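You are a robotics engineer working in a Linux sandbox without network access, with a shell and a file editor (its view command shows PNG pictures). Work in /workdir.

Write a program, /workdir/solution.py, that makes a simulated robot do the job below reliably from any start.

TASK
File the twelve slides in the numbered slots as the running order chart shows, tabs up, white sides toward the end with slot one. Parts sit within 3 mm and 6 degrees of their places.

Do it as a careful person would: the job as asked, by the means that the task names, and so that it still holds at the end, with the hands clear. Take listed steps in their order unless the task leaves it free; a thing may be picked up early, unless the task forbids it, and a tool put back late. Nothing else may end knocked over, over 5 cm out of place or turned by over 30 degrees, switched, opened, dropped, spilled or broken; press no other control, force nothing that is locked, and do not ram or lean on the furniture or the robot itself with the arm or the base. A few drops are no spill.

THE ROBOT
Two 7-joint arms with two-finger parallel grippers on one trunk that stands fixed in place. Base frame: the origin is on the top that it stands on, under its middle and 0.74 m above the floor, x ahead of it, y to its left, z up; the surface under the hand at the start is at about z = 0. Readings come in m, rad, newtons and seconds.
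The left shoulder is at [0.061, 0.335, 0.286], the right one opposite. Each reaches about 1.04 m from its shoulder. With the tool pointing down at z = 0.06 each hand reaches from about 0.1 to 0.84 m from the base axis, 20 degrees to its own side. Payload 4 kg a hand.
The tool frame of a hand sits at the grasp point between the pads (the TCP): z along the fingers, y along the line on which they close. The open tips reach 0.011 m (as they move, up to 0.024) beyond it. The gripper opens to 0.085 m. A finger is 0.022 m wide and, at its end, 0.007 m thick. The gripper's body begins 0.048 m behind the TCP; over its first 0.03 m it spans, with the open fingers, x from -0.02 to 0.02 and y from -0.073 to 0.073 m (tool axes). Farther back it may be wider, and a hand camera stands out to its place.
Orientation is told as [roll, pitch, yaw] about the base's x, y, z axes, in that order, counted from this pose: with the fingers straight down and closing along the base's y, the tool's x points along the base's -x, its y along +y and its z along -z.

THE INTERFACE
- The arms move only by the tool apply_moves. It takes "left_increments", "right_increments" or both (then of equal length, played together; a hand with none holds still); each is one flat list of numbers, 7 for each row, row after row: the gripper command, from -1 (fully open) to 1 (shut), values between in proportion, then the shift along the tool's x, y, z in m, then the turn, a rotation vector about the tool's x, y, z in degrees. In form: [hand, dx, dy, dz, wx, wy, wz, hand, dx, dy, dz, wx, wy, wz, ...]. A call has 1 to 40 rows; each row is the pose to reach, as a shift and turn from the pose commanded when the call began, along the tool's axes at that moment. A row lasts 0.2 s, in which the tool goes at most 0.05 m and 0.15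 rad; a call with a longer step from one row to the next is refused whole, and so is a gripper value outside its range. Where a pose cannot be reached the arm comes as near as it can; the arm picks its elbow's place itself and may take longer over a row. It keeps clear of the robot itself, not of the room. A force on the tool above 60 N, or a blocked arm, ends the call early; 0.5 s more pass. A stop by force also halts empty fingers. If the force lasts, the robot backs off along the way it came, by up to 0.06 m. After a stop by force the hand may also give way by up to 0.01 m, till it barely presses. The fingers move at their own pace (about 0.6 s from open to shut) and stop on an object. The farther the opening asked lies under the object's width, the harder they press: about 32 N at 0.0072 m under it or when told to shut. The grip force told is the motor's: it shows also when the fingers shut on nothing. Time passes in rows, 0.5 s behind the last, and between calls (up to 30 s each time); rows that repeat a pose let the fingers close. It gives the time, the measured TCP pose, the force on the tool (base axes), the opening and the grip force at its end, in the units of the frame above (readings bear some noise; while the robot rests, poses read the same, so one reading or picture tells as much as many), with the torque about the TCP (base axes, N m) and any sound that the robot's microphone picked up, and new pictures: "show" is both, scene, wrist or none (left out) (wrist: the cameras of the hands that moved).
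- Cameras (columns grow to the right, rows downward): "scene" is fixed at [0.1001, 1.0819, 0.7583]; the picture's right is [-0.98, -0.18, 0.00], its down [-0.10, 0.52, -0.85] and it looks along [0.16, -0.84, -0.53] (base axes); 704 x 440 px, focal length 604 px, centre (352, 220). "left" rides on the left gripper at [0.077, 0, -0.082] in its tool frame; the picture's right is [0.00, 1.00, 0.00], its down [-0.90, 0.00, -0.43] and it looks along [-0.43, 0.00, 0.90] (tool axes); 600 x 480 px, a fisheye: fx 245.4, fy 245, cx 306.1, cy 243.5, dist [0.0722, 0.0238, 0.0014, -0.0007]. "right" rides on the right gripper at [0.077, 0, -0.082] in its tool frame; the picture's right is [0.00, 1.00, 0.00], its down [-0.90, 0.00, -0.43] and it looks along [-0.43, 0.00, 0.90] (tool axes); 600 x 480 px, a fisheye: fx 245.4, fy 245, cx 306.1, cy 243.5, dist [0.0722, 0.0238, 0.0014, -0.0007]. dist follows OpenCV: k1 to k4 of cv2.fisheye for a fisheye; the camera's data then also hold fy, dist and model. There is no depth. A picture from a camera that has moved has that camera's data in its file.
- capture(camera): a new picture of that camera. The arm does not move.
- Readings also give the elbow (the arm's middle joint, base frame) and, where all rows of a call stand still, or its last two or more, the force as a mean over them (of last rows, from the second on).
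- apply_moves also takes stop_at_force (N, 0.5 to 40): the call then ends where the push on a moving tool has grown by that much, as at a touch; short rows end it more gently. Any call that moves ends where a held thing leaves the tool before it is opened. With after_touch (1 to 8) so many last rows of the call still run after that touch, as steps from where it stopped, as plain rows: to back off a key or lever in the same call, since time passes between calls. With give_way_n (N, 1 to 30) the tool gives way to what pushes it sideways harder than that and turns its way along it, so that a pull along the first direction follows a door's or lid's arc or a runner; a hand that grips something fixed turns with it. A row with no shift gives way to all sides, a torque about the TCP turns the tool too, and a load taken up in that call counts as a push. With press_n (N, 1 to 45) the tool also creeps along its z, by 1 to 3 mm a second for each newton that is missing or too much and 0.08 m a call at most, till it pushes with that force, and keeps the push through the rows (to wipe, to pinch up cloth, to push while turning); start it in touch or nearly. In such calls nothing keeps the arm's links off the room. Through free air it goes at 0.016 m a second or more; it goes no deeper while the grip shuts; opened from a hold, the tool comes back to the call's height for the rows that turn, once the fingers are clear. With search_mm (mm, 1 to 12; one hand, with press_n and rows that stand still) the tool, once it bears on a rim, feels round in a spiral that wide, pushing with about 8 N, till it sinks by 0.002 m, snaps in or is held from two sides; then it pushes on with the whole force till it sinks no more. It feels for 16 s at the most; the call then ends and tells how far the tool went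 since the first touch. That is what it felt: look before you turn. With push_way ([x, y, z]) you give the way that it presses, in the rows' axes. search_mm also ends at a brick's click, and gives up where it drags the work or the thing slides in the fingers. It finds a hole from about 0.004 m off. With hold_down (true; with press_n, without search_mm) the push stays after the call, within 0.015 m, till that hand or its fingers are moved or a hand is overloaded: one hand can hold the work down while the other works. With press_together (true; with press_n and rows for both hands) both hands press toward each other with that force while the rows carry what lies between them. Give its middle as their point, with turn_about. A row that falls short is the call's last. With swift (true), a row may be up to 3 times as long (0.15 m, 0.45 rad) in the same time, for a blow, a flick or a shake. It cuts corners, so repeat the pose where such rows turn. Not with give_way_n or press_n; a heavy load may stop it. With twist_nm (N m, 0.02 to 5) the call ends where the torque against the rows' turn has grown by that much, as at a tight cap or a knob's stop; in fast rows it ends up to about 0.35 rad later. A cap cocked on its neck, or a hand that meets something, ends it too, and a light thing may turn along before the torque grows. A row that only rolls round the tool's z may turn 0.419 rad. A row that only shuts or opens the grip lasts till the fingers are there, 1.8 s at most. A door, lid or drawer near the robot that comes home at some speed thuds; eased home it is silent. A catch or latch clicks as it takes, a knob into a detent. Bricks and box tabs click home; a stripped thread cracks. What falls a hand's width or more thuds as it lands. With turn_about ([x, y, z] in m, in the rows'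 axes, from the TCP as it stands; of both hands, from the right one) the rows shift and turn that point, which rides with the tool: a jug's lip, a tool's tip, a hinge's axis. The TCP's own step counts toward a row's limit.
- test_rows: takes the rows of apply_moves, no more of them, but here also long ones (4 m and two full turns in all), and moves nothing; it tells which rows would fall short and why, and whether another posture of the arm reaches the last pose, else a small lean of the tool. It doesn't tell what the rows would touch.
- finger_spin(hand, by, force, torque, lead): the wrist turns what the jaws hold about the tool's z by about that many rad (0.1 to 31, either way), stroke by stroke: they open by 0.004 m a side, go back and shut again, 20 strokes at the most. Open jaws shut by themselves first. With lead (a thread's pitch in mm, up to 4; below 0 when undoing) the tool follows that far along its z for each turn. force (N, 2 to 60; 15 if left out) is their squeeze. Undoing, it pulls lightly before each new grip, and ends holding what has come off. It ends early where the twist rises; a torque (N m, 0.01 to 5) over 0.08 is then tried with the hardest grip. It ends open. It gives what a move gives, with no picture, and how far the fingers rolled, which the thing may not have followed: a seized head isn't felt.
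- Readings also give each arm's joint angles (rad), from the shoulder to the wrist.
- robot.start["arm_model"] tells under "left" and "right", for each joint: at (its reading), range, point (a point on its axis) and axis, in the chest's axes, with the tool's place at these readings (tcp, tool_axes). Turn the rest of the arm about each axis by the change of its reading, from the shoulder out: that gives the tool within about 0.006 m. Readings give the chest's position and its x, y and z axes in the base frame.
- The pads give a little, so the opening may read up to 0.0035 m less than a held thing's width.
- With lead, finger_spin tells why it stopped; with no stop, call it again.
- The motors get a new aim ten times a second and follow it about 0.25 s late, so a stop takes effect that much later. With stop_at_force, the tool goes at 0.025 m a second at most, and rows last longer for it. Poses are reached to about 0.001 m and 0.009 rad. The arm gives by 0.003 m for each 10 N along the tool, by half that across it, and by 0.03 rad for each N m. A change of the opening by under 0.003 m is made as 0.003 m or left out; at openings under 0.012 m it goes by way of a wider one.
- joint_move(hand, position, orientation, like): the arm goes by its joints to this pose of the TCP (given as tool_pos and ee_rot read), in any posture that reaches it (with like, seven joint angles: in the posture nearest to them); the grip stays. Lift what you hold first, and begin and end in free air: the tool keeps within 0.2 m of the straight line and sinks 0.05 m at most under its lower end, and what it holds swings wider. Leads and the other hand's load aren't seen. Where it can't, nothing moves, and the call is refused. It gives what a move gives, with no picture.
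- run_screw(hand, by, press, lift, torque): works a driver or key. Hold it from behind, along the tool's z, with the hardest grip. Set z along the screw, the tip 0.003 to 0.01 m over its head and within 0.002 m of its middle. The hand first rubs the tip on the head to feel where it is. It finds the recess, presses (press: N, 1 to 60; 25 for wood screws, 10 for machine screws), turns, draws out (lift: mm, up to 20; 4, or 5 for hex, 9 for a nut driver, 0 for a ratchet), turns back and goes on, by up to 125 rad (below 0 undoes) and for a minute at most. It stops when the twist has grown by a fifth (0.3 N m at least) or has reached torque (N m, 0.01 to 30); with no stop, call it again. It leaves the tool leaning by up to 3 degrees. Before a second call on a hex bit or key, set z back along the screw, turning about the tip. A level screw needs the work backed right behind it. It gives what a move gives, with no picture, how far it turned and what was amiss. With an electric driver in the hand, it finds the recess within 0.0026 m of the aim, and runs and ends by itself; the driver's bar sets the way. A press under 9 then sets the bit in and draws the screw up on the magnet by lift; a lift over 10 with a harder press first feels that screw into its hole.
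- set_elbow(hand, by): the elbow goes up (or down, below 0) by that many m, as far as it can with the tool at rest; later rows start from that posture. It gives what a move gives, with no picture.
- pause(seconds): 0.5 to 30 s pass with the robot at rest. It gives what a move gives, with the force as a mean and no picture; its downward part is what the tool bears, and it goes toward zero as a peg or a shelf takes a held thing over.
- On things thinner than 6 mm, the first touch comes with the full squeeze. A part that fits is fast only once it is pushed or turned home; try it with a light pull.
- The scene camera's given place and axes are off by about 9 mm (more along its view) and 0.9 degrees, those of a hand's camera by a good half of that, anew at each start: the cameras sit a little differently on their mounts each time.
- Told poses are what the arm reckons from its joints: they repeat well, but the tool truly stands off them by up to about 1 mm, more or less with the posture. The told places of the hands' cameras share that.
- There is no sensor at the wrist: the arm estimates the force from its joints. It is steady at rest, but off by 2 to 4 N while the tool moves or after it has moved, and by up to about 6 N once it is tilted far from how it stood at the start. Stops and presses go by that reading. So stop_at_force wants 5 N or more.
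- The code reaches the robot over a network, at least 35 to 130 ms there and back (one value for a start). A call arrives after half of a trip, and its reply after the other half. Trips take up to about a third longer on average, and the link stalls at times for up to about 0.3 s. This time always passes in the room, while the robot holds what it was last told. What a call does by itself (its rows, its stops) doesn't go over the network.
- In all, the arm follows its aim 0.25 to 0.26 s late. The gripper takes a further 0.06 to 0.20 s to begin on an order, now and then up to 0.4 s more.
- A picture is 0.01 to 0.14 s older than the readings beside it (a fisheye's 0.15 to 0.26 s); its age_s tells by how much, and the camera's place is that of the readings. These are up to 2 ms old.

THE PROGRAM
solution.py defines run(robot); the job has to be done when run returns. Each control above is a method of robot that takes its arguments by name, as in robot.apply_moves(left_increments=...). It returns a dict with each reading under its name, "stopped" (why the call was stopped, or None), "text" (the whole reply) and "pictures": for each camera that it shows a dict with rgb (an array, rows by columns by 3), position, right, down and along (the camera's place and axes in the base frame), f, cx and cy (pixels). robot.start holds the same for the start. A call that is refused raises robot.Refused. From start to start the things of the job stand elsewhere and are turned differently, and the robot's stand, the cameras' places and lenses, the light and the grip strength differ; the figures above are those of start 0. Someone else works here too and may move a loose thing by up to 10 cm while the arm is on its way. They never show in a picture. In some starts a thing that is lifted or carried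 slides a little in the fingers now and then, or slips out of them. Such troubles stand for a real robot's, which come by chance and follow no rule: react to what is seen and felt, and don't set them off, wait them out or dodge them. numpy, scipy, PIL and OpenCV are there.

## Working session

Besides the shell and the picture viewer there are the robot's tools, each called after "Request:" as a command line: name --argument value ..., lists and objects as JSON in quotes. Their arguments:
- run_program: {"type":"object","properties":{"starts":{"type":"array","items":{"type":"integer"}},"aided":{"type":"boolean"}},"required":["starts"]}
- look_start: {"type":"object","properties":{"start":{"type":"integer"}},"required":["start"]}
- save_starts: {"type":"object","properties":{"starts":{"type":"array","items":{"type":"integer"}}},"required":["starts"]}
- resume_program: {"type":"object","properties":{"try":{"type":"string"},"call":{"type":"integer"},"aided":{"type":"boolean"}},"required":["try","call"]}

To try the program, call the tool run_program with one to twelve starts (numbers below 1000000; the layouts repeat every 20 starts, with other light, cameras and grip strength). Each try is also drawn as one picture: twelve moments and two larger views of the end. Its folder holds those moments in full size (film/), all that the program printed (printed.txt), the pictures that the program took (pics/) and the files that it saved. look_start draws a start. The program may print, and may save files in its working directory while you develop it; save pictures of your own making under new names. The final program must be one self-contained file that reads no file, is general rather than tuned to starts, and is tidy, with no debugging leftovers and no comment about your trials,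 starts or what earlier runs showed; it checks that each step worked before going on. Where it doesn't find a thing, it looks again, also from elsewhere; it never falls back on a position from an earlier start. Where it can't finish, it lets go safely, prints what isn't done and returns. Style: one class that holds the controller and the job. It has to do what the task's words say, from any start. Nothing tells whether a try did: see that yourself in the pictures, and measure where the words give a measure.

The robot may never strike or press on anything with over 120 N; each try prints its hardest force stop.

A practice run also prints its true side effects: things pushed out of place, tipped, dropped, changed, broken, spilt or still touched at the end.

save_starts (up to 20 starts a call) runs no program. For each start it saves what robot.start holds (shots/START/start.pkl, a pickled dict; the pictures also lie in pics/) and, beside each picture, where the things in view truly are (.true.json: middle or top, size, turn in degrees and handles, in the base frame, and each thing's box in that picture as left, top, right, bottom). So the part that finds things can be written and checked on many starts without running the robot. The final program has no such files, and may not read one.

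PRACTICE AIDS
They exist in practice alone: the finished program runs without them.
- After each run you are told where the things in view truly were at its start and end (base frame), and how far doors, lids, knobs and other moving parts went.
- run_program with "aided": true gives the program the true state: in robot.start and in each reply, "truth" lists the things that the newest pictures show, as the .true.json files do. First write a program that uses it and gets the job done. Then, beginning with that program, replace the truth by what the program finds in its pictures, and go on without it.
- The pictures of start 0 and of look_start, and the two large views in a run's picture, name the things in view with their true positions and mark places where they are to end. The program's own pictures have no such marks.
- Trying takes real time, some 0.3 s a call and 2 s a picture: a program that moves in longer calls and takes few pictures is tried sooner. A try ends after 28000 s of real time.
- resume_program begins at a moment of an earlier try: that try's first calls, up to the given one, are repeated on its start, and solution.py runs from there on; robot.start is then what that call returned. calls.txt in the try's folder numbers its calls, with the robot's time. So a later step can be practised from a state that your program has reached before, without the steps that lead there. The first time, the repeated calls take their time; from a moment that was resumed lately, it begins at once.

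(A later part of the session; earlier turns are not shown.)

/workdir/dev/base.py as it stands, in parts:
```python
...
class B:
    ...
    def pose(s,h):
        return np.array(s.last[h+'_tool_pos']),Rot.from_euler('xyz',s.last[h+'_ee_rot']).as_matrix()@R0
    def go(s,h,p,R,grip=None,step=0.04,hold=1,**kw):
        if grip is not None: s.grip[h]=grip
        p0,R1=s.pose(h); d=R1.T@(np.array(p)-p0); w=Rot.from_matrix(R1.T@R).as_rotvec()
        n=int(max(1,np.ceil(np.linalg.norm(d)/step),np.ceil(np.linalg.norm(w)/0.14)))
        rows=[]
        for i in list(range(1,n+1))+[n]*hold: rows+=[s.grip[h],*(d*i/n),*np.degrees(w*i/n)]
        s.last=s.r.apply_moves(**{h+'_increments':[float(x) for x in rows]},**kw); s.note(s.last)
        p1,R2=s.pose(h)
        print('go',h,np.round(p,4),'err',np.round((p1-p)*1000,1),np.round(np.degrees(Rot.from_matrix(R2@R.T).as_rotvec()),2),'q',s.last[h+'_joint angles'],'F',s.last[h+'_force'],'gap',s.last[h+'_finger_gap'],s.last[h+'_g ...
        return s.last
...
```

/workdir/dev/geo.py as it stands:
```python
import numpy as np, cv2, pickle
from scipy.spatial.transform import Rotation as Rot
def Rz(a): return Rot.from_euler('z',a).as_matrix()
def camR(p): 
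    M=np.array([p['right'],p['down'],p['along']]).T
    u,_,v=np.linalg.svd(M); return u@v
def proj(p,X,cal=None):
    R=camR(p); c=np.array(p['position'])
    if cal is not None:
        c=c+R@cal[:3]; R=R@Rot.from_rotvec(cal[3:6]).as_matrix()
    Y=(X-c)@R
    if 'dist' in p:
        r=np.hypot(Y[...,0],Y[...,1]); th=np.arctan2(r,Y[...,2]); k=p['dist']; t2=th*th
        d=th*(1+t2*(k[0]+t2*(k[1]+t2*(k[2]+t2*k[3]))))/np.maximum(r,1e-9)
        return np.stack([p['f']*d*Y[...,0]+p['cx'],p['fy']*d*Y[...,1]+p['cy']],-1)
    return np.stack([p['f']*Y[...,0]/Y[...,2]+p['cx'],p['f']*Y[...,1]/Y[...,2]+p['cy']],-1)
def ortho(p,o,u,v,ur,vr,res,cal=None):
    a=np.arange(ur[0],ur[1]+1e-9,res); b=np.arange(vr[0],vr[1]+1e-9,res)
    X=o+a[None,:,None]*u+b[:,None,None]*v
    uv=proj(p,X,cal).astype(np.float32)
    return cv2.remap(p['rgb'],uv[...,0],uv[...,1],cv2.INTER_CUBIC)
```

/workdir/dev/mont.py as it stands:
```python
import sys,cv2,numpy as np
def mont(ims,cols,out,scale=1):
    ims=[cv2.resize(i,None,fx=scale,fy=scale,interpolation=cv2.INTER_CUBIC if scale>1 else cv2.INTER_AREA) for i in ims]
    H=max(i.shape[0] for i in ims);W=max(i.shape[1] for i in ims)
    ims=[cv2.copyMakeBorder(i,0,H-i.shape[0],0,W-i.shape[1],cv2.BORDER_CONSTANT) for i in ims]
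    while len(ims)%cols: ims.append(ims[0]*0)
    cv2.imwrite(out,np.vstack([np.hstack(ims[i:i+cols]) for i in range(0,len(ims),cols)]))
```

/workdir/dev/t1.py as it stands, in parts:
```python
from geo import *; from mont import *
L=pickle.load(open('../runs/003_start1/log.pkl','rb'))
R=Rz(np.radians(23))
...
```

```bash
cd /workdir/dev; cat > ba.py <<'E'
"""dev: bundle adjustment of dimensions"""
import numpy as np, cv2, pickle, sys
from scipy.spatial.transform import Rotation as Rot
from scipy.optimize import least_squares
from geo import *
from mont import mont
D=dict(fl=.080,fw=.0297,fz=.038,il=.0725,iw=.0262,l0=-.0790,l1=.0790,ly0=-.0305,ly1=-.0515,lz=.033,pitch=.009,
       rl=.12,rw=.05,rs=0.0,rz0=.016,rz1=.04,bias=0.)
BR=np.array([0,.3,.7]); BLUE=np.array([-1.,0,1.]); LUM=np.array([.3,.4,.3])
def edges(D):
    d=type('o',(),D); F=[];K=[]
    X,Y=np.eye(3)[:2]
    def e(L,name,a,b,inw,w,n,wall=0,mode='any'):
        t=np.linspace(.06,.94,n)[:,None]; L.append(dict(name=name,P=np.array(a)*(1-t)+np.array(b)*t,inw=inw,w=w,wall=wall,mode=mode,T=np.array(b)-np.array(a)))
    e(F,'lab_out',[d.l0,d.ly1,d.lz],[d.l1,d.ly1,d.lz],Y,LUM,40)
    e(F,'lab_in',[d.l0,d.ly0,d.lz],[d.l1,d.ly0,d.lz],-Y,LUM,40,mode='labin')
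    e(F,'lab_0',[d.l0,d.ly1,d.lz],[d.l0,d.ly0-.002,d.lz],X,LUM,8)
    e(F,'lab_1',[d.l1,d.ly1,d.lz],[d.l1,d.ly0-.002,d.lz],-X,LUM,8)
    e(F,'rim_lab',[-d.fl,-d.fw,d.fz],[d.fl,-d.fw,d.fz],Y,-LUM,40,d.fz,'sil')
    e(F,'rim_far',[-d.fl,d.fw,d.fz],[d.fl,d.fw,d.fz],-Y,BLUE,40,d.fz,'sil')
    e(F,'rim_far_c',[-d.fl,d.fw,d.fz],[d.fl,d.fw,d.fz],-Y,BR,40,d.fz,'crease')
    for s in(-1,1):
        e(F,f'end{s}',[s*d.fl,-d.fw,d.fz],[s*d.fl,d.fw,d.fz],-s*X,BLUE,16,d.fz,'sil')
        e(F,f'endc{s}',[s*d.fl,-d.fw,d.fz],[s*d.fl,d.fw,d.fz],-s*X,BR,16,d.fz,'crease')
        e(F,f'in{s}',[s*d.il,-.019,d.fz],[s*d.il,.019,d.fz],s*X,BR,12,.03,'crease')
    for k in range(1,16,2):
        x=(k-7.5)*d.pitch
        e(F,'tick',[x,-.0335,d.lz],[x,-.040,d.lz],X,-LUM,3,mode='line')
    e(K,'front',[-d.rw,-d.rl,d.rz0],[-d.rw,d.rl,d.rz0],X,BR,40,d.rz0,'both')
    e(K,'back',[d.rw,-d.rl,d.rz1],[d.rw,d.rl,d.rz1],-X,BR,40,d.rz1,'both')
    e(K,'step',[d.rs,-d.rl,d.rz1],[d.rs,d.rl,d.rz1],X,BR,40,.024,'crease')
    for s in(-1,1):
        e(K,f'lo{s}',[-d.rw,s*d.rl,d.rz0],[d.rs-.015,s*d.rl,d.rz0],-s*Y,BR,10,d.rz0,'both')
        e(K,f'hi{s}',[d.rs,s*d.rl,d.rz1],[d.rw,s*d.rl,d.rz1],-s*Y,BR,12,d.rz1,'both')
    return F,K
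def place(P,q): return P@Rz(q[2]).T+[q[0],q[1],0]
def hidden(c,X,boxes):
    h=np.zeros(len(X),bool)
    for R,o,half in boxes:
        a=(c-o)@R; d=(X-c)@R; d=np.where(abs(d)<1e-9,1e-9,d)
        t1=(-half-a)/d;t2=(half-a)/d
        lo=np.minimum(t1,t2).max(1);hi=np.maximum(t1,t2).min(1)
        h|=(lo<hi)&(lo<.995)&(hi>0)
    return h
def measure(img,uv,n,w,reach,line):
    s=np.arange(-reach-1,reach+1.1,.5); t=n[:,::-1]*[1,-1]
    g=uv[:,None,None]+s[None,:,None,None]*n[:,None,None]+np.array([-1,0,1.])[None,None,:,None]*t[:,None,None]
    g=g.reshape(len(uv),-1,2).astype(np.float32)
    pr=cv2.remap(img,g[...,0],g[...,1],cv2.INTER_CUBIC).reshape(len(uv),len(s),3,3).mean(2)
    v=pr@w
    r=(2*v[:,2:-2]-v[:,4:]-v[:,:-4])/2 if line else v[:,3:-1]-v[:,1:-3]
    s=s[2:-2]; i=np.clip(np.argmax(r[:,1:-1]*np.exp(-.5*(s[1:-1]/reach)**2),1)+1,1,len(s)-2); k=np.arange(len(uv))
    for _ in range(2): i=np.clip(i+(r[k,i+1]>r[k,i])*1-(r[k,i-1]>r[k,i])*1,1,len(s)-2)
    a,b,c=r[k,i-1],r[k,i],r[k,i+1]
    return s[i]+.25*(a-c)/np.minimum(a-2*b+c,-1e-6),(b>3)&(b>=a)&(b>=c)
def load(run,idx):
    L=pickle.load(open(run+'/log.pkl','rb')); V=[]
    for i in idx:
        l=L[i]; p=l['pic']; p['h']=l['h']; p['run']=run
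        p['img']=cv2.GaussianBlur(p['rgb'].astype(np.float32),(0,0),.6)
        h=l['h']; p['tp']=np.array(l['read'][h+'_tool_pos']); p['tR']=Rot.from_euler('xyz',l['read'][h+'_ee_rot']).as_matrix()@np.diag([-1.,1,-1]); p['gap']=l['read'][h+'_finger_gap']
        V.append(p)
    return V,L
def grip_boxes(p):
    g=p['gap']/2;B=[]
    for s in(-1,1):
        B+=[(p['tR'],p['tp']+p['tR']@[0,s*(g+.005),-.005],np.array([.014,.009,.022])),(p['tR'],p['tp']+p['tR']@[0,s*(g+.012),-.045],np.array([.022,.028,.024]))]
    return B+[(p['tR'],p['tp']+p['tR']@[0,0,-.08],np.array([.04,.05,.035]))]
def main():
    sets=[('../runs/005_start16',list(range(2,18)),[.292,-.009,-1],[.443,.204,-97]),('../runs/005_start16',list(range(20,36)),[.292,-.009,-1],[.429,-.191,-88]),
          ('../runs/004_start10',list(range(16)),[.212,.001,19],[.3,.28,-112]),('../runs/003_start1',list(range(13)),[.371,.091,23],[.316,.322,-64])]
    S=[]
    for run,idx,f,r in sets:
        V,L=load(run,idx); a=np.radians(f[2])
        S.append(dict(V=V,x=np.r_[np.zeros(6),f[0]-.011*np.sin(a),f[1]+.011*np.cos(a),a,r[0],r[1],np.radians(r[2]+90),np.zeros(4)],off=np.zeros((len(V),3))))
        S[-1]['x0']=S[-1]['x'].copy()
    names=list(D)
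    def pic(p,s,i,x=None,off=None):
        x=s['x'] if x is None else x; q=dict(p); q['position']=p['position']+(s['off'][i] if off is None else off)
        q['f']=p['f']+x[12];q['fy']=p['fy']+x[13];q['cx']=p['cx']+x[14];q['cy']=p['cy']+x[15]; return q
    for it,reach in enumerate([12,8,5,3,2.5,2,2]):
        E=edges(D)
        for s in S:
            s['M']=[]
            for i,p in enumerate(s['V']):
                q=pic(p,s,i); c=q['position']+camR(p)@s['x'][:3]; M=[]
                B=grip_boxes(p); rq=s['x'][9:12]
                for x_,z_ in((-.032,.031),(.032,.055)):
                    for y_ in(-.082,0,.082): B.append((Rz(rq[2]),place(np.array([x_,y_,z_]),rq),np.array([.004,.028,.027])))
                B.append((Rz(rq[2]),place(np.array([.025,0,.019]),rq),np.array([.0245,.119,.0195])))
                for o in(0,1):
                    pose=s['x'][6+3*o:9+3*o]
                    if np.linalg.norm(place(np.zeros(3),pose)-c)>.33: continue
                    for j,e in enumerate(E[o]):
                        if reach>4 and (e['mode'] in('line','crease','labin')): continue
                        X=place(e['P'],pose); R=Rz(pose[2]); uv=proj(q,X,s['x']); t=proj(q,X+R@e['T']*.01,s['x'])-uv; t/=np.linalg.norm(t,axis=1)[:,None]
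                        n=t[:,::-1]*[1,-1]; n*=np.sign(((proj(q,X+R@e['inw']*.001,s['x'])-uv)*n).sum(1))[:,None]
                        band=-((proj(q,X-[0,0,e['wall']],s['x'])-uv)*n).sum(1)
                        ok=(np.linalg.norm(uv-[306,243],axis=1)<270)&(uv[:,1]>8)&(uv[:,1]<420)&~hidden(c,X,B)
                        if e['mode']=='sil': ok&=band<0
                        if e['mode']=='crease': ok&=band>4
                        if e['mode']=='both': ok&=(band<0)|(band>4)
                        if e['mode']=='labin': ok&=((c-X)@R[:,1]<-.01)
                        if ok.sum()==0: continue
                        d,g=measure(p['img'],uv[ok],n[ok],e['w'],reach,e['mode']=='line')
                        k=np.where(ok)[0][g]; M.append((o,j,k,uv[k]+d[g,None]*n[k],n[k]))
                s['M'].append(M)
        def res(s,i,x,off,E,bias):
            q=pic(s['V'][i],s,i,x,off); M=s['M'][i]
            if not M: return np.zeros(0)
            X=np.vstack([place(E[o][j]['P'][k],x[6+3*o:9+3*o]) for o,j,k,_,_ in M])
            b=np.concatenate([np.full(len(k),bias*(0 if E[o][j]['mode']=='line' or E[o][j]['w'] is BLUE else np.sign(E[o][j]['w'].sum()))) for o,j,k,_,_ in M])
            return ((proj(q,X,x)-np.vstack([m[3] for m in M]))*np.vstack([m[4] for m in M])).sum(1)-b
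        for _ in range(3):
            nd=len(names); N=nd+sum(16+3*len(s['V']) for s in S); H=np.zeros((N,N)); G=np.zeros(N); E=edges(D)
            Ed=[edges({**D,n:D[n]+1e-5}) for n in names]; base=nd
            for k,n in enumerate(names): H[k,k]+=1/(.002 if it>2 else 1e-5)**2 if n!='bias' else 1
            for n,v in(('rl',.12),('fz',.038)): k=names.index(n); H[k,k]+=1/.0002**2; G[k]+=(D[n]-v)/.0002**2
            for s in S:
                sg=np.r_[[.005]*3,[.02]*3,[.002,.002,.02]*2,[INTR]*4]; ii=base+np.arange(16); H[ii,ii]+=1/sg**2; G[ii]+=(s['x']-s['x0'])/sg**2
                s['r']=[]
                for i in range(len(s['V'])):
                    jj=base+16+3*i+np.arange(3); H[jj,jj]+=1/.0004**2; G[jj]+=s['off'][i]/.0004**2
                    r=res(s,i,s['x'],s['off'][i],E,D['bias']); s['r'].append(r)
                    if len(r)==0: continue
                    J=[res(s,i,s['x'],s['off'][i],e_,D['bias']+(1e-5 if n=='bias' else 0))-r for e_,n in zip(Ed,names)]+[res(s,i,s['x']+1e-5*v,s['off'][i],E,D['bias'])-r for v in np.eye(16)]+[res(s,i,s['x'],s['off'][i]+1e-5*v,E,D['bias'])-r for v in np.eye(3)]
                    J=np.array(J).T/1e-5; w=1/(1+(r/(reach*.2))**2)/.7**2; id_=np.r_[np.arange(nd),ii,jj]
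                    H[np.ix_(id_,id_)]+=J.T@(J*w[:,None]); G[id_]+=J.T@(w*r)
                s['base']=base; base+=16+3*len(s['V'])
            dx=-np.linalg.solve(H,G)
            for k,n in enumerate(names): D[n]+=dx[k]
            for s in S: b=s['base']; s['x']+=dx[b:b+16]; s['off']+=dx[b+16:b+16+3*len(s['V'])].reshape(-1,3)
        print(it,[round(float(np.median(abs(np.concatenate(s['r'])))),3) for s in S])
    print({n:round(float(v*1000),2) for n,v in D.items()})
    st={}
    for s in S:
        print('cal',np.round(s['x'][:3]*1000,2),np.round(np.degrees(s['x'][3:6]),2),'dpose',np.round((s['x']-s['x0'])[6:12]*[1000,1000,57.3,1000,1000,57.3],2),'intr',np.round(s['x'][12:],2),'off sd',np.round(s['off'].std(0)*1000,2))
        for M,r in zip(s['M'],s['r']):
            a=0
            for o,j,k,_,_ in M: st.setdefault(E[o][j]['name'],[]).extend(r[a:a+len(k)]); a+=len(k)
    for n,v in st.items(): print(n,len(v),round(np.median(v),2),round(np.median(np.abs(v)),2),round(np.mean(np.abs(v)>.7),2),end=' | ')
    pickle.dump((D,[(s['x'],s['off']) for s in S]),open('ba.pkl','wb'))
if __name__=='__main__':
    INTR=float(sys.argv[1]); main()
E
time python3 ba.py 3; echo; time python3 ba.py 0.001
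```

```text
0 [0.19, 0.211, 0.185, 0.3]
1 [0.166, 0.198, 0.153, 0.222]
2 [0.156, 0.186, 0.148, 0.193]
3 [0.133, 0.139, 0.124, 0.136]
4 [0.126, 0.133, 0.121, 0.133]
5 [0.121, 0.131, 0.121, 0.131]
6 [0.122, 0.13, 0.121, 0.131]
{'fl': 79.68, 'fw': 30.12, 'fz': 37.71, 'il': 72.07, 'iw': 26.2, 'l0': -77.83, 'l1': 77.87, 'ly0': -30.62, 'ly1': -50.73, 'lz': 34.51, 'pitch': 8.98, 'rl': 119.96, 'rw': 49.91, 'rs': 0.12, 'rz0': 15.59, 'rz1': 39.54, 'bias': 78.57}
cal [ 5.28  1.94 -7.06] [ 0.14 -0.37  0.73] dpose [ 0.05 -0.06  0.17 -0.04  0.47  0.1 ] intr [ 0.19 -0.08 -1.32 -0.67] off sd [0.41 0.23 0.29]
cal [-0.02 -3.5  -1.16] [-0.7  -0.09  0.29] dpose [-1.05 -1.44  0.12 -1.2  -0.27  0.05] intr [ 1.08  0.54 -1.41  0.94] off sd [0.22 0.23 0.22]
cal [ 2.44 -2.97 -1.36] [-0.24 -0.59  0.44] dpose [-0.6   0.28 -0.2   0.08 -0.54 -0.31] intr [ 0.62  0.15 -0.3  -0.05] off sd [0.2  0.28 0.16]
cal [ 0.42 -2.19 -2.03] [-0.45  0.14 -0.22] dpose [ 0.21 -1.25  0.15  0.18 -0.69 -0.35] intr [ 0.13 -0.36 -0.42  0.37] off sd [0.12 0.25 0.21]
lab_out 1530 0.01 0.13 0.0 | lab_0 216 0.02 0.11 0.0 | lab_1 274 -0.0 0.08 0.02 | rim_lab 994 -0.06 0.29 0.11 | rim_far 1129 0.05 0.12 0.0 | endc-1 48 -0.42 0.42 0.02 | end1 503 0.03 0.1 0.0 | in1 326 0.06 0.12 0.01 | tick 899 -0.03 0.26 0.05 | end-1 401 -0.01 0.12 0.0 | in-1 232 -0.08 0.11 0.0 | lab_in 477 0.01 0.1 0.0 | lo-1 215 -0.02 0.09 0.0 | hi-1 182 -0.0 0.08 0.0 | step 489 -0.01 0.09 0.01 | rim_far_c 383 -0.11 0.12 0.0 | front 546 -0.0 0.12 0.01 | back 525 -0.01 0.1 0.02 | lo1 138 0.0 0.07 0.0 | hi1 150 -0.01 0.06 0.0 | endc1 75 -0.02 0.1 0.01 | 
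0 [0.195, 0.221, 0.202, 0.327]
1 [0.179, 0.205, 0.168, 0.232]
2 [0.163, 0.191, 0.16, 0.205]
3 [0.133, 0.152, 0.129, 0.145]
4 [0.128, 0.143, 0.124, 0.14]
5 [0.129, 0.14, 0.124, 0.137]
6 [0.127, 0.139, 0.124, 0.138]
{'fl': 79.69, 'fw': 30.14, 'fz': 37.72, 'il': 72.12, 'iw': 26.2, 'l0': -77.83, 'l1': 77.88, 'ly0': -30.64, 'ly1': -50.71, 'lz': 34.48, 'pitch': 8.99, 'rl': 119.99, 'rw': 49.91, 'rs': 0.1, 'rz0': 15.61, 'rz1': 39.56, 'bias': 112.06}
cal [ 5.61  1.92 -7.09] [-0.01 -0.15  0.76] dpose [ 0.07 -0.07  0.13 -0.02  0.49  0.07] intr [ 0. -0. -0. -0.] off sd [0.4  0.24 0.28]
cal [ 0.3  -3.98 -0.45] [-0.6   0.15  0.36] dpose [-1.03 -1.46  0.04 -1.21 -0.37 -0.01] intr [ 0. -0. -0. -0.] off sd [0.24 0.23 0.24]
cal [ 2.39 -3.35 -1.05] [-0.35 -0.51  0.39] dpose [-0.6   0.26 -0.15  0.11 -0.49 -0.25] intr [ 0. -0. -0. -0.] off sd [0.2  0.27 0.17]
cal [ 0.48 -2.55 -2.09] [-0.46  0.2  -0.23] dpose [ 0.28 -1.37  0.14  0.16 -0.59 -0.35] intr [ 0. -0. -0.  0.] off sd [0.11 0.24 0.22]
lab_out 1572 0.02 0.14 0.0 | lab_0 225 0.03 0.11 0.0 | lab_1 290 -0.01 0.1 0.02 | rim_lab 995 -0.06 0.29 0.14 | rim_far 1169 0.05 0.12 0.0 | endc-1 48 -0.47 0.47 0.02 | end1 504 0.04 0.09 0.0 | in1 327 0.07 0.12 0.03 | tick 923 -0.03 0.27 0.05 | end-1 411 -0.02 0.1 0.0 | in-1 244 -0.07 0.11 0.0 | lab_in 517 0.01 0.11 0.0 | lo-1 215 -0.03 0.09 0.01 | hi-1 195 0.0 0.09 0.0 | step 490 -0.01 0.1 0.01 | rim_far_c 383 -0.11 0.12 0.0 | front 550 -0.02 0.13 0.01 | back 526 -0.01 0.11 0.02 | lo1 139 0.01 0.11 0.0 | hi1 150 0.0 0.08 0.0 | endc1 91 -0.06 0.1 0.01 | 
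real	0m22.807s
user	0m21.970s
sys	0m0.721s

real	0m23.030s
user	0m23.005s
sys	0m0.199s
```

```bash
cd /workdir/dev; cat > t3.py <<'E'
from ba import *
D,S=pickle.load(open('ba.pkl','rb'))
V,L=load('../runs/005_start16',[0,1,18,19,36,37,38,39,40])
ims=[v['rgb'][...,::-1] for v in V[:4]]
a=np.radians(1); R=Rz(a); t=np.radians(35)
u=-R[:,1]; up=R[:,0]*np.sin(t)+np.array([0,0,np.cos(t)])
o=np.array([.622,.001,0])-R[:,0]*.0965+[0,0,.003]
for i in (0,1,2):
    im=ortho(V[i],o+up*.34,u,-up,(-.23,.23),(0,.36),.46/600,S[i//2][0][:6])[...,::-1].copy()
    ims.append(im)
ims+=[V[4]['rgb'][...,::-1],V[8]['rgb'][...,::-1]]
mont(ims,3,'../pics/a.jpg')
V,L=load('../runs/004_start10',[41,42])
ims=[]
for v in V:
    R=v['tR']; ims.append(ortho(v,v['tp']+R@[.0075,0,.033],R[:,1],R[:,2],(-.035,.035),(-.035,.035),.0001,S[2][0][:6])[...,::-1])
V,L=load('../runs/005_start16',[39])
for v in V:
    R=v['tR']; ims.append(ortho(v,v['tp']+R@[-.0045,0,.033],R[:,1],R[:,2],(-.035,.035),(-.035,.035),.0001,S[1][0][:6])[...,::-1])
mont([np.clip(i*1.6,0,255).astype(np.uint8) for i in ims],3,'../pics/b.jpg',.8)
E
python3 t3.py
```

```text
(no output)
```

View /workdir/pics/a.jpg

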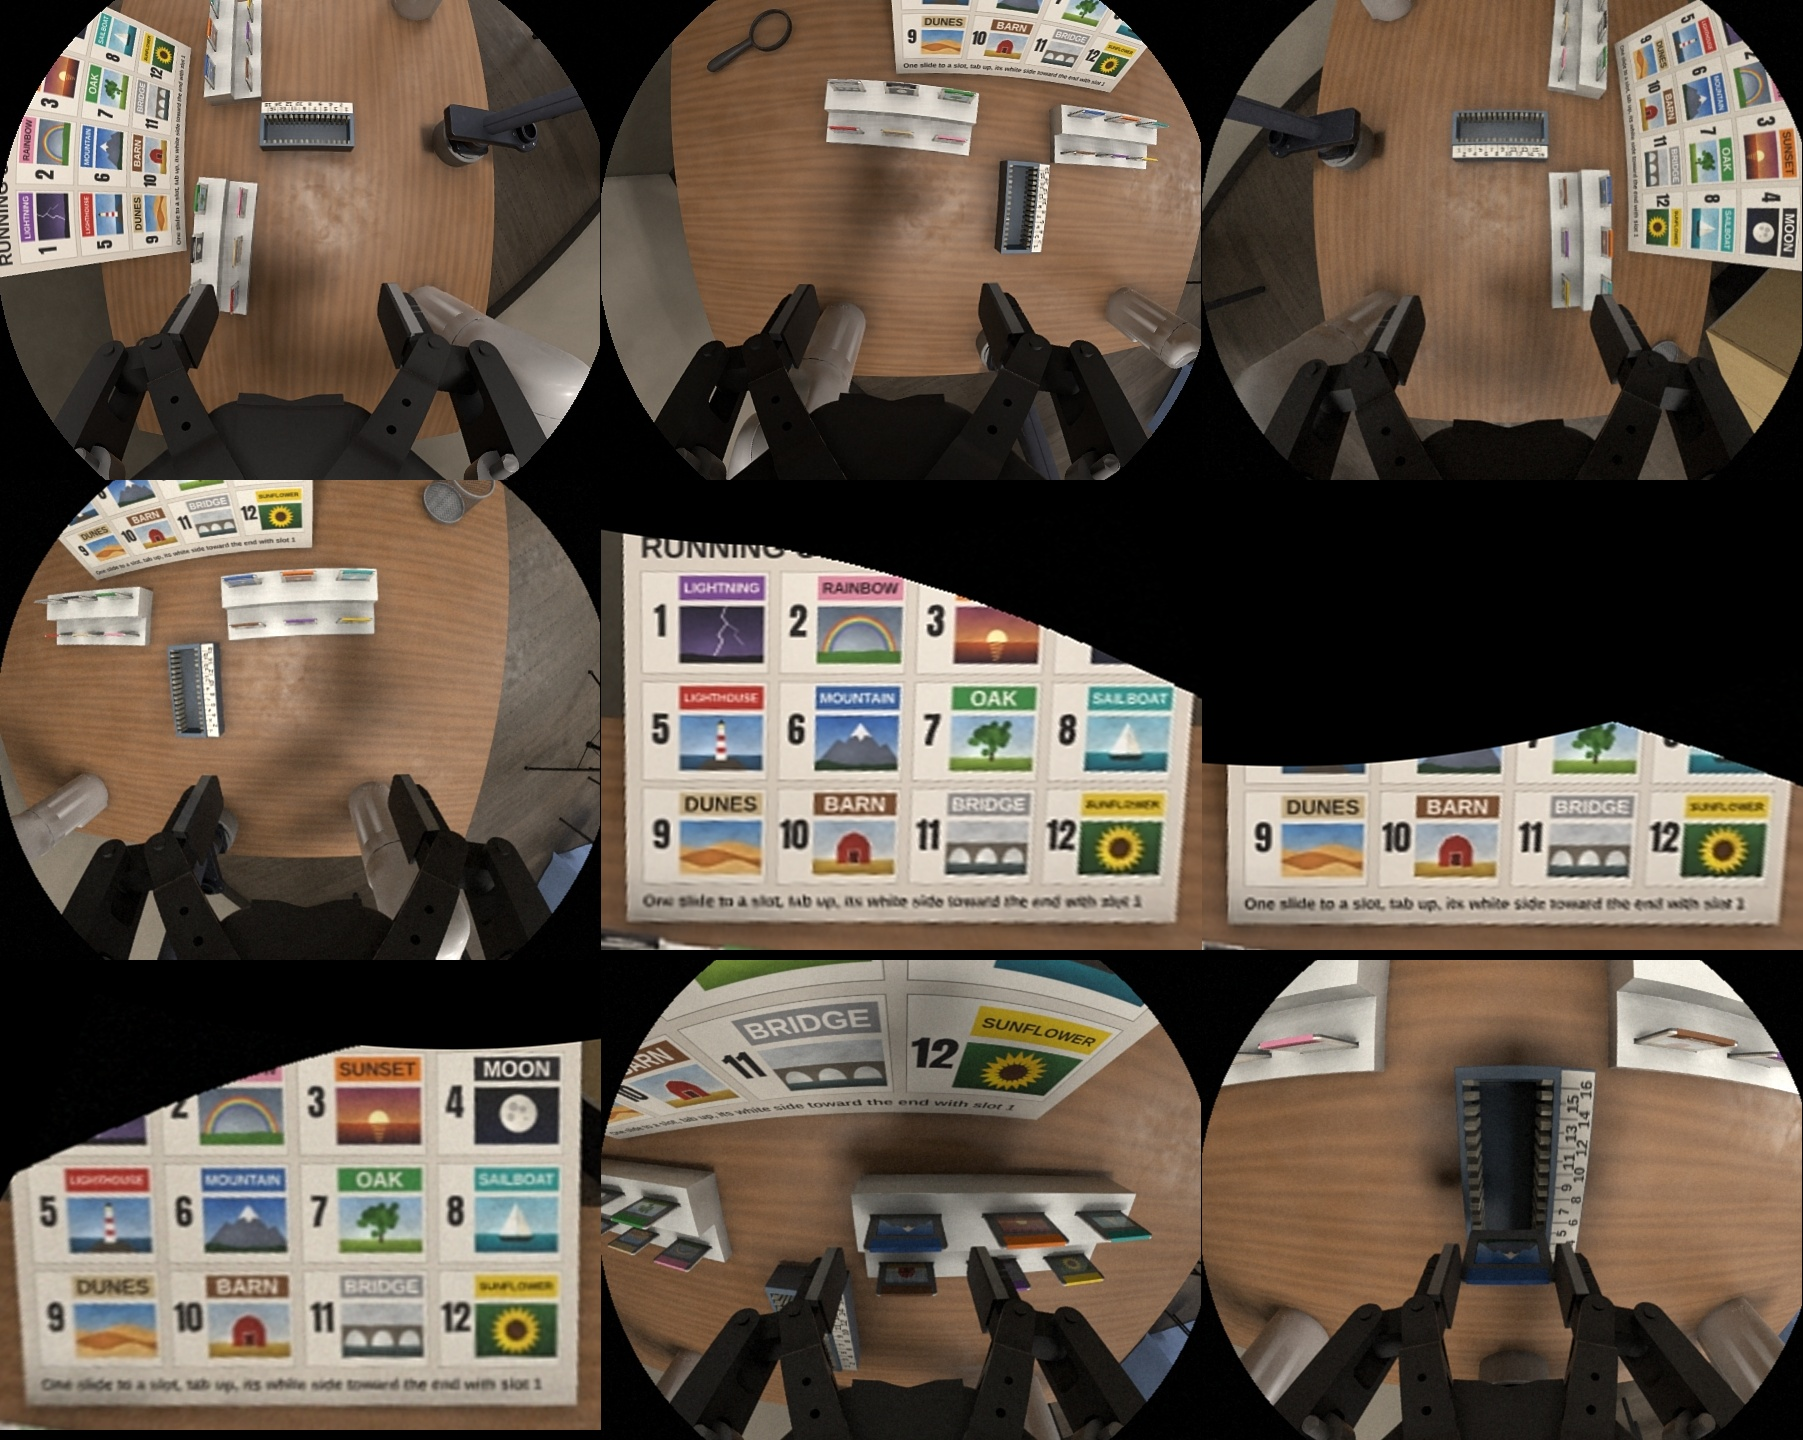

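View /workdir/pics/b.jpg

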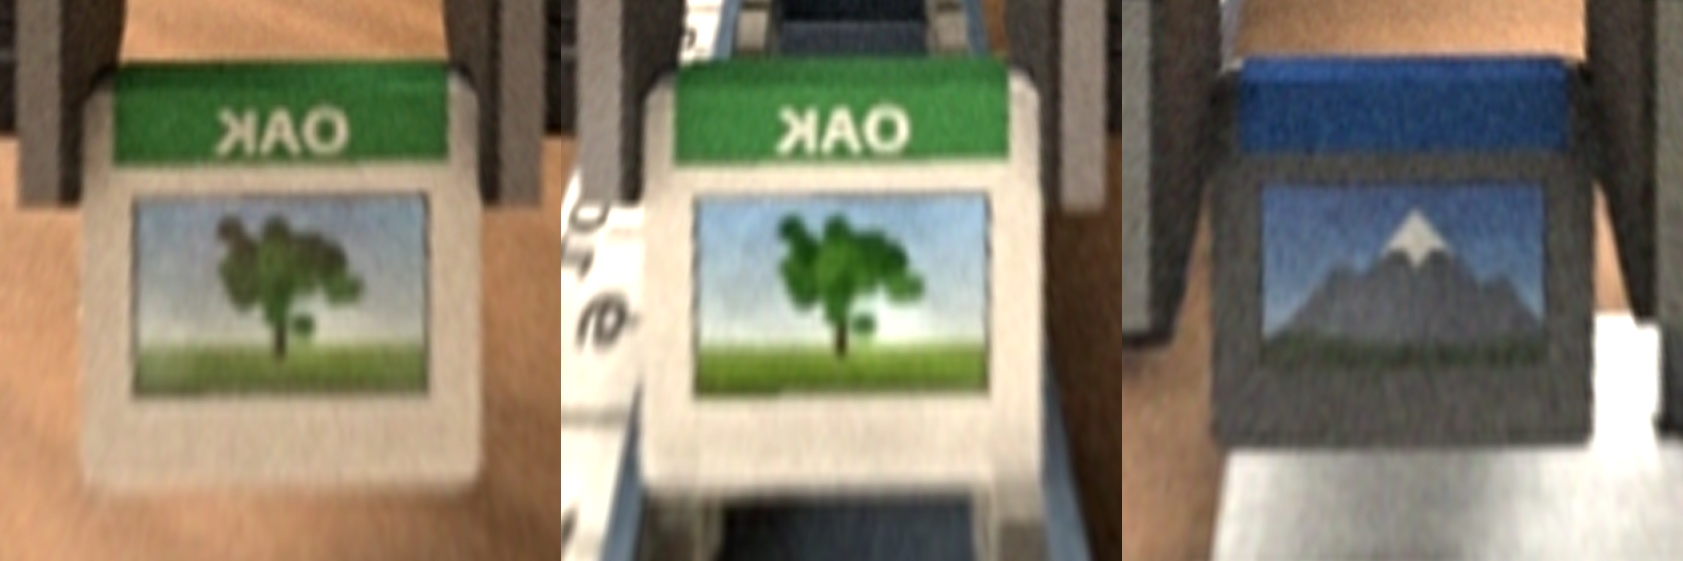

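```bash
cd /workdir/dev; df -h /workdir | tail -1; cat > t4.py <<'E'
from ba import *
D,S=pickle.load(open('ba.pkl','rb'))
V,L=load('../runs/005_start16',[0,18])
def ray(p,uv,cal):
    K=np.array([[p['f'],0,p['cx']],[0,p['fy'],p['cy']],[0,0,1]]); n=cv2.fisheye.undistortPoints(np.array([[uv]],float),K,np.array(p['dist']))[0,0]
    R=camR(p); return p['position']+R@cal[:3], R@Rot.from_rotvec(cal[3:6]).as_matrix()@np.r_[n,1]
def tri(a,b):
    (c1,d1),(c2,d2)=ray(V[0],a,S[0][0]),ray(V[1],b,S[1][0]); t=np.linalg.lstsq(np.array([d1,-d2]).T,c2-c1,rcond=None)[0]
    return np.round(c1+d1*t[0],3),np.round(c2+d2*t[1],3)
print('bracket front',tri((451,122),(158,127)),'pole foot',tri((468,124),(138,128)),'disc front',tri((433,143),(166,148)),'ring',tri((525,134),(83,132)))
for z in (.2,.3,.4):
    c,d=ray(V[0],(590,105),S[0][0]); print('pole', np.round(c+d*(0-c[1])/d[1],3)); break
E
python3 t4.py
cat > /workdir/dev/e4.py <<'E'
def run(robot):
    b=B(robot); d=np.radians
    for rows in ([-1,0,0,0.05,0,0,0, -1,0,0,0.1,0,0,30],[-1,0,0,0.05,0,0,0,-1,0,0,0.1,0,0,90,-1,0,0,0.1,0,0,170],[-1,0.2,0,0.05,0,0,0,-1,0.42,-0.05,0.2,0,0,0,-1,0.2,0,0.05,0,0,0],[-1,-0.6,0,0,0,0,0],[-1,0.2,0,0.05,0,0,0,-1,0.45,-0.1,0.15,0,0,0]):
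        o=robot.test_rows(left_increments=rows); print({k:v for k,v in o.items() if k!='pictures'})
    q=robot.start['right_joint angles']
    o=robot.joint_move(hand='right',position=[0.2,-0.7,0.28],orientation=[0,0,d(110)],like=[-1.3,0.4,-0.3,1.6,0.1,1.2,0]); print(o['text'][-620:])
    b.last=o
    o=robot.set_elbow(hand='right',by=0.1); print(o['right_joint angles'],o['right_elbow'],o['time'])
E
cd ..; cat dev/base.py dev/e4.py > solution.py
```

```text
/dev/vda        252G  1.6G   80G   2% /
bracket front (array([ 0.063, -0.001,  0.092]), array([ 0.071, -0.001,  0.086])) pole foot (array([ 0.033, -0.   ,  0.096]), array([ 0.037, -0.   ,  0.093])) disc front (array([ 0.033, -0.002, -0.024]), array([ 0.024, -0.003, -0.019])) ring (array([-0.076,  0.007,  0.112]), array([-0.071,  0.007,  0.106]))
pole [-0.075  0.     0.233]
```

Request:
run_program --starts '[0]' --aided true

```text
start 0: the program ran to its end; ended at 10 s after 7 calls; force stops 0; side effects: none; picture: runs/006_start0/film.png
truly, at the start (base frame, m): slide file middle [0.421, 0.01, 0.019], turned -170.0 degrees; lightning slide middle [0.313, -0.216, 0.031], turned -66.0 degrees; rainbow slide middle [0.241, 0.21, 0.031], turned -79.0 degrees; sunset slide middle [0.371, -0.19, 0.055], turned -66.0 degrees; moon slide middle [0.288, 0.303, 0.055], turned -79.0 degrees; lighthouse slide middle [0.209, 0.371, 0.031], turned -79.0 degrees; mountain slide middle [0.338, -0.115, 0.055], turned -66.0 degrees; oak slide middle [0.303, 0.223, 0.055], turned -79.0 degrees; sailboat slide middle [0.405, -0.265, 0.055], turned -66.0 degrees; dunes slide middle [0.225, 0.291, 0.031], turned -79.0 degrees; barn slide middle [0.279, -0.141, 0.031], turned -66.0 degrees; bridge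 slide middle [0.272, 0.384, 0.055], turned -79.0 degrees; sunflower slide middle [0.346, -0.291, 0.031], turned -66.0 degrees; viewing rack middle [0.342, -0.203, 0.02], turned -66.0 degrees; running order chart middle [0.666, 0.092, 0.133], turned -94.0 degrees; pen pot middle [0.69, -0.45, 0.049], turned -90.0 degrees
truly, at the end (base frame, m): slide file middle [0.421, 0.01, 0.019], turned -170.0 degrees; lightning slide middle [0.313, -0.216, 0.031], turned -66.0 degrees; rainbow slide middle [0.241, 0.21, 0.031], turned -79.0 degrees; sunset slide middle [0.371, -0.19, 0.055], turned -66.0 degrees; moon slide middle [0.288, 0.303, 0.055], turned -79.0 degrees; lighthouse slide middle [0.209, 0.371, 0.031], turned -79.0 degrees; mountain slide middle [0.338, -0.115, 0.055], turned -66.0 degrees; oak slide middle [0.303, 0.223, 0.055], turned -79.0 degrees; sailboat slide middle [0.405, -0.265, 0.055], turned -66.0 degrees; dunes slide middle [0.225, 0.291, 0.031], turned -79.0 degrees; barn slide middle [0.279, -0.141, 0.031], turned -66.0 degrees; bridge slide middle [0.272, 0.384, 0.055], turned -79.0 degrees; sunflower slide middle [0.346, -0.291, 0.031], turned -66.0 degrees; running order chart middle [0.666, 0.092, 0.133], turned -94.0 degrees; viewing rack middle [0.256, 0.297, 0.02], turned -79.0 degrees; viewing rack middle [0.342, -0.203, 0.02], turned -66.0 degrees
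 0.055], 'size': [0.05, 0.003, 0.05], 'yaw': -66.0, 'tilt': 0, 'foot_top_z': [0.03, 0.08]}, {'name': 'moon slide', 'centre': [0.288, 0.303, 0.055], 'size': [0.05, 0.003, 0.05], 'yaw': -79.0, 'tilt': 0, 'foot_top_z': [0.03, 0.08]}, {'name': 'lighthouse slide', 'centre': [0.209, 0.371, 0.031], 'size': [0.05, 0.003, 0.05], 'yaw': -79.0, 'tilt': 0, 'foot_top_z': [0.006, 0.056]}, {'name': 'mountain slide', 'centre': [0.338, -0.115, 0.055], 'size': [0.05, 0.003, 0.05], 'yaw': -66.0, 'tilt': 0, 'foot_top_z': [0.03, 0.08]}, {'name': 'oak slide', 'centre': [0.303, 0.223, 0.055], 'size': [0.05, 0.003, 0.05], 'yaw': -79.0, 'tilt': 0, 'foot_top_z': [0.03, 0.08]}, {'name': 'sailboat slide', 'centre': [0.405, -0.265, 0.055], 'size': [0.05, 0.003, 0.05], 'yaw': -66.0, 'tilt': 0, 'foot_top_z': [0.03, 0.08]}, {'name': 'dunes slide', 'centre': [0.225, 0.291, 0.031], 'size': [0.05, 0.003, 0.05], 'yaw': -79.0, 'tilt': 0, 'foot_top_z': [0.006, 0.056]}, {'name': 'barn slide', 'centre': [0.279, -0.141, 0.031], 'size': [0.05, 0.003, 0.05], 'yaw': -66.0, 'tilt': 0, 'foot_top_z': [0.006, 0.056]}, {'name': 'bridge slide', 'centre': [0.272, 0.384, 0.055], 'size': [0.05, 0.003, 0.05], 'yaw': -79.0, 'tilt': 0, 'foot_top_z': [0.03, 0.08]}, {'name': 'sunflower slide', 'centre': [0.346, -0.291, 0.031], 'size': [0.05, 0.003, 0.05], 'yaw': -66.0, 'tilt': 0, 'foot_top_z': [0.006, 0.056]}, {'name': 'viewing rack', 'centre': [0.342, -0.203, 0.02], 'size': [0.24, 0.1, 0.04], 'yaw': -66.0, 'tilt': 0, 'foot_top_z': [0.0, 0.04]}, {'name': 'running order chart', 'centre': [0.666, 0.092, 0.133], 'size': [0.42, 0.193, 0.265], 'yaw': -94.0, 'tilt': 0, 'foot_top_z': [0.0, 0.265]}, {'name': 'pen pot', 'centre': [0.69, -0.45, 0.049], 'size': [0.08, 0.08, 0.098], 'yaw': -90.0, 'tilt': 0, 'foot_top_z': [0.0, 0.098]}]}
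, 0.0, 0.0]
left_force: [0.1, -0.2, 0.5]
left_ft_torque: [0.02, 0.02, 0.0]
left_finger_gap: 0.0851
left_grip_force: 0.1
left_joint angles: [0.223, 0.4, -0.449, 1.484, 0.176, 1.299, 2.452]
left_elbow: [0.219, 0.3, 0.674]
right_tool_pos: [0.2004, -0.6999, 0.2806]
right_ee_rot: [0.0, 0.0, 1.918]
right_force: [-0.9, -0.9, 0.6]
right_ft_torque: [0.22, -0.11, 0.12]
right_finger_gap: 0.0851
right_grip_force: 0.0
right_joint angles: [-1.356, 0.246, -0.185, 1.667, 0.047, 1.234, -0.061]
right_elbow: [0.076, -0.431, 0.694]
chest position: [0.0001, -0.0, 0.2858]
chest axes: [[1.0, 0.0, 0.0], [0.0, 1.0, 0.0], [0.0, 0.0, 1.0]]
[-1.356, 0.248, -0.185, 1.667, 0.049, 1.232, -0.061] [0.076, -0.431, 0.694] 9.6
```

```bash
cd /workdir; head -5 runs/006*/printed.txt | cut -c1-900
```

```text
{'stopped': None, 'text': 'every row is in reach', 'every row is in reach': '', 'truth': [{'name': 'slide file', 'centre': [0.421, 0.01, 0.019], 'size': [0.16, 0.082, 0.038], 'yaw': -170.0, 'tilt': 0, 'foot_top_z': [0.0, 0.038]}, {'name': 'lightning slide', 'centre': [0.313, -0.216, 0.031], 'size': [0.05, 0.003, 0.05], 'yaw': -66.0, 'tilt': 0, 'foot_top_z': [0.006, 0.056]}, {'name': 'rainbow slide', 'centre': [0.241, 0.21, 0.031], 'size': [0.05, 0.003, 0.05], 'yaw': -79.0, 'tilt': 0, 'foot_top_z': [0.006, 0.056]}, {'name': 'sunset slide', 'centre': [0.371, -0.19, 0.055], 'size': [0.05, 0.003, 0.05], 'yaw': -66.0, 'tilt': 0, 'foot_top_z': [0.03, 0.08]}, {'name': 'moon slide', 'centre': [0.288, 0.303, 0.055], 'size': [0.05, 0.003, 0.05], 'yaw': -79.0, 'tilt': 0, 'foot_top_z': [0.03, 0.08]}, {'name': 'lighthouse slide', 'centre': [0.209, 0.371, 0.031], 'size': [0.05, 0.003, 0.05], 'yaw': -7
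{'stopped': None, 'text': 'left hand would fall short: row 3 (row 3: joint 6, 7 at its end (1 is at the shoulder); short by 0.001 m and 1.379 rad; another posture of the arm reaches the last pose)', 'left hand would fall short': 'row 3 (row 3: joint 6, 7 at its end (1 is at the shoulder); short by 0.001 m and 1.379 rad; another posture of the arm reaches the last pose)', 'truth': [{'name': 'slide file', 'centre': [0.421, 0.01, 0.019], 'size': [0.16, 0.082, 0.038], 'yaw': -170.0, 'tilt': 0, 'foot_top_z': [0.0, 0.038]}, {'name': 'lightning slide', 'centre': [0.313, -0.216, 0.031], 'size': [0.05, 0.003, 0.05], 'yaw': -66.0, 'tilt': 0, 'foot_top_z': [0.006, 0.056]}, {'name': 'rainbow slide', 'centre': [0.241, 0.21, 0.031], 'size': [0.05, 0.003, 0.05], 'yaw': -79.0, 'tilt': 0, 'foot_top_z': [0.006, 0.056]}, {'name': 'sunset slide', 'centre': [0.371, -0.19, 0.055], 'size': [0.05, 0.003, 0.05],
{'stopped': None, 'text': "left hand would fall short: row 2 (row 2: the arm would meet the robot's body; short by 0.024 m and 0.0 rad; another posture of the arm reaches the last pose)", 'left hand would fall short': "row 2 (row 2: the arm would meet the robot's body; short by 0.024 m and 0.0 rad; another posture of the arm reaches the last pose)", 'truth': [{'name': 'slide file', 'centre': [0.421, 0.01, 0.019], 'size': [0.16, 0.082, 0.038], 'yaw': -170.0, 'tilt': 0, 'foot_top_z': [0.0, 0.038]}, {'name': 'lightning slide', 'centre': [0.313, -0.216, 0.031], 'size': [0.05, 0.003, 0.05], 'yaw': -66.0, 'tilt': 0, 'foot_top_z': [0.006, 0.056]}, {'name': 'rainbow slide', 'centre': [0.241, 0.21, 0.031], 'size': [0.05, 0.003, 0.05], 'yaw': -79.0, 'tilt': 0, 'foot_top_z': [0.006, 0.056]}, {'name': 'sunset slide', 'centre': [0.371, -0.19, 0.055], 'size': [0.05, 0.003, 0.05], 'yaw': -66.0, 'tilt':
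{'stopped': None, 'text': 'left hand would fall short: row 1 (row 1: joint 4 at its end (1 is at the shoulder); short by 0.358 m and 0.0 rad; no clear posture reaches the last pose from here)', 'left hand would fall short': 'row 1 (row 1: joint 4 at its end (1 is at the shoulder); short by 0.358 m and 0.0 rad; no clear posture reaches the last pose from here)', 'truth': [{'name': 'slide file', 'centre': [0.421, 0.01, 0.019], 'size': [0.16, 0.082, 0.038], 'yaw': -170.0, 'tilt': 0, 'foot_top_z': [0.0, 0.038]}, {'name': 'lightning slide', 'centre': [0.313, -0.216, 0.031], 'size': [0.05, 0.003, 0.05], 'yaw': -66.0, 'tilt': 0, 'foot_top_z': [0.006, 0.056]}, {'name': 'rainbow slide', 'centre': [0.241, 0.21, 0.031], 'size': [0.05, 0.003, 0.05], 'yaw': -79.0, 'tilt': 0, 'foot_top_z': [0.006, 0.056]}, {'name': 'sunset slide', 'centre': [0.371, -0.19, 0.055], 'size': [0.05, 0.003, 0.05], 'yaw': -6
{'stopped': None, 'text': "left hand would fall short: row 2 (row 2: the arm would meet the robot's body; short by 0.078 m and 0.0 rad; no clear posture reaches the last pose from here; it does with the tool turned by [-0.367, 0.367, 0.0] rad about the base axes)", 'left hand would fall short': "row 2 (row 2: the arm would meet the robot's body; short by 0.078 m and 0.0 rad; no clear posture reaches the last pose from here; it does with the tool turned by [-0.367, 0.367, 0.0] rad about the base axes)", 'truth': [{'name': 'slide file', 'centre': [0.421, 0.01, 0.019], 'size': [0.16, 0.082, 0.038], 'yaw': -170.0, 'tilt': 0, 'foot_top_z': [0.0, 0.038]}, {'name': 'lightning slide', 'centre': [0.313, -0.216, 0.031], 'size': [0.05, 0.003, 0.05], 'yaw': -66.0, 'tilt': 0, 'foot_top_z': [0.006, 0.056]}, {'name': 'rainbow slide', 'centre': [0.241, 0.21, 0.031], 'size': [0.05, 0.003, 0.05], 'yaw': -
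```

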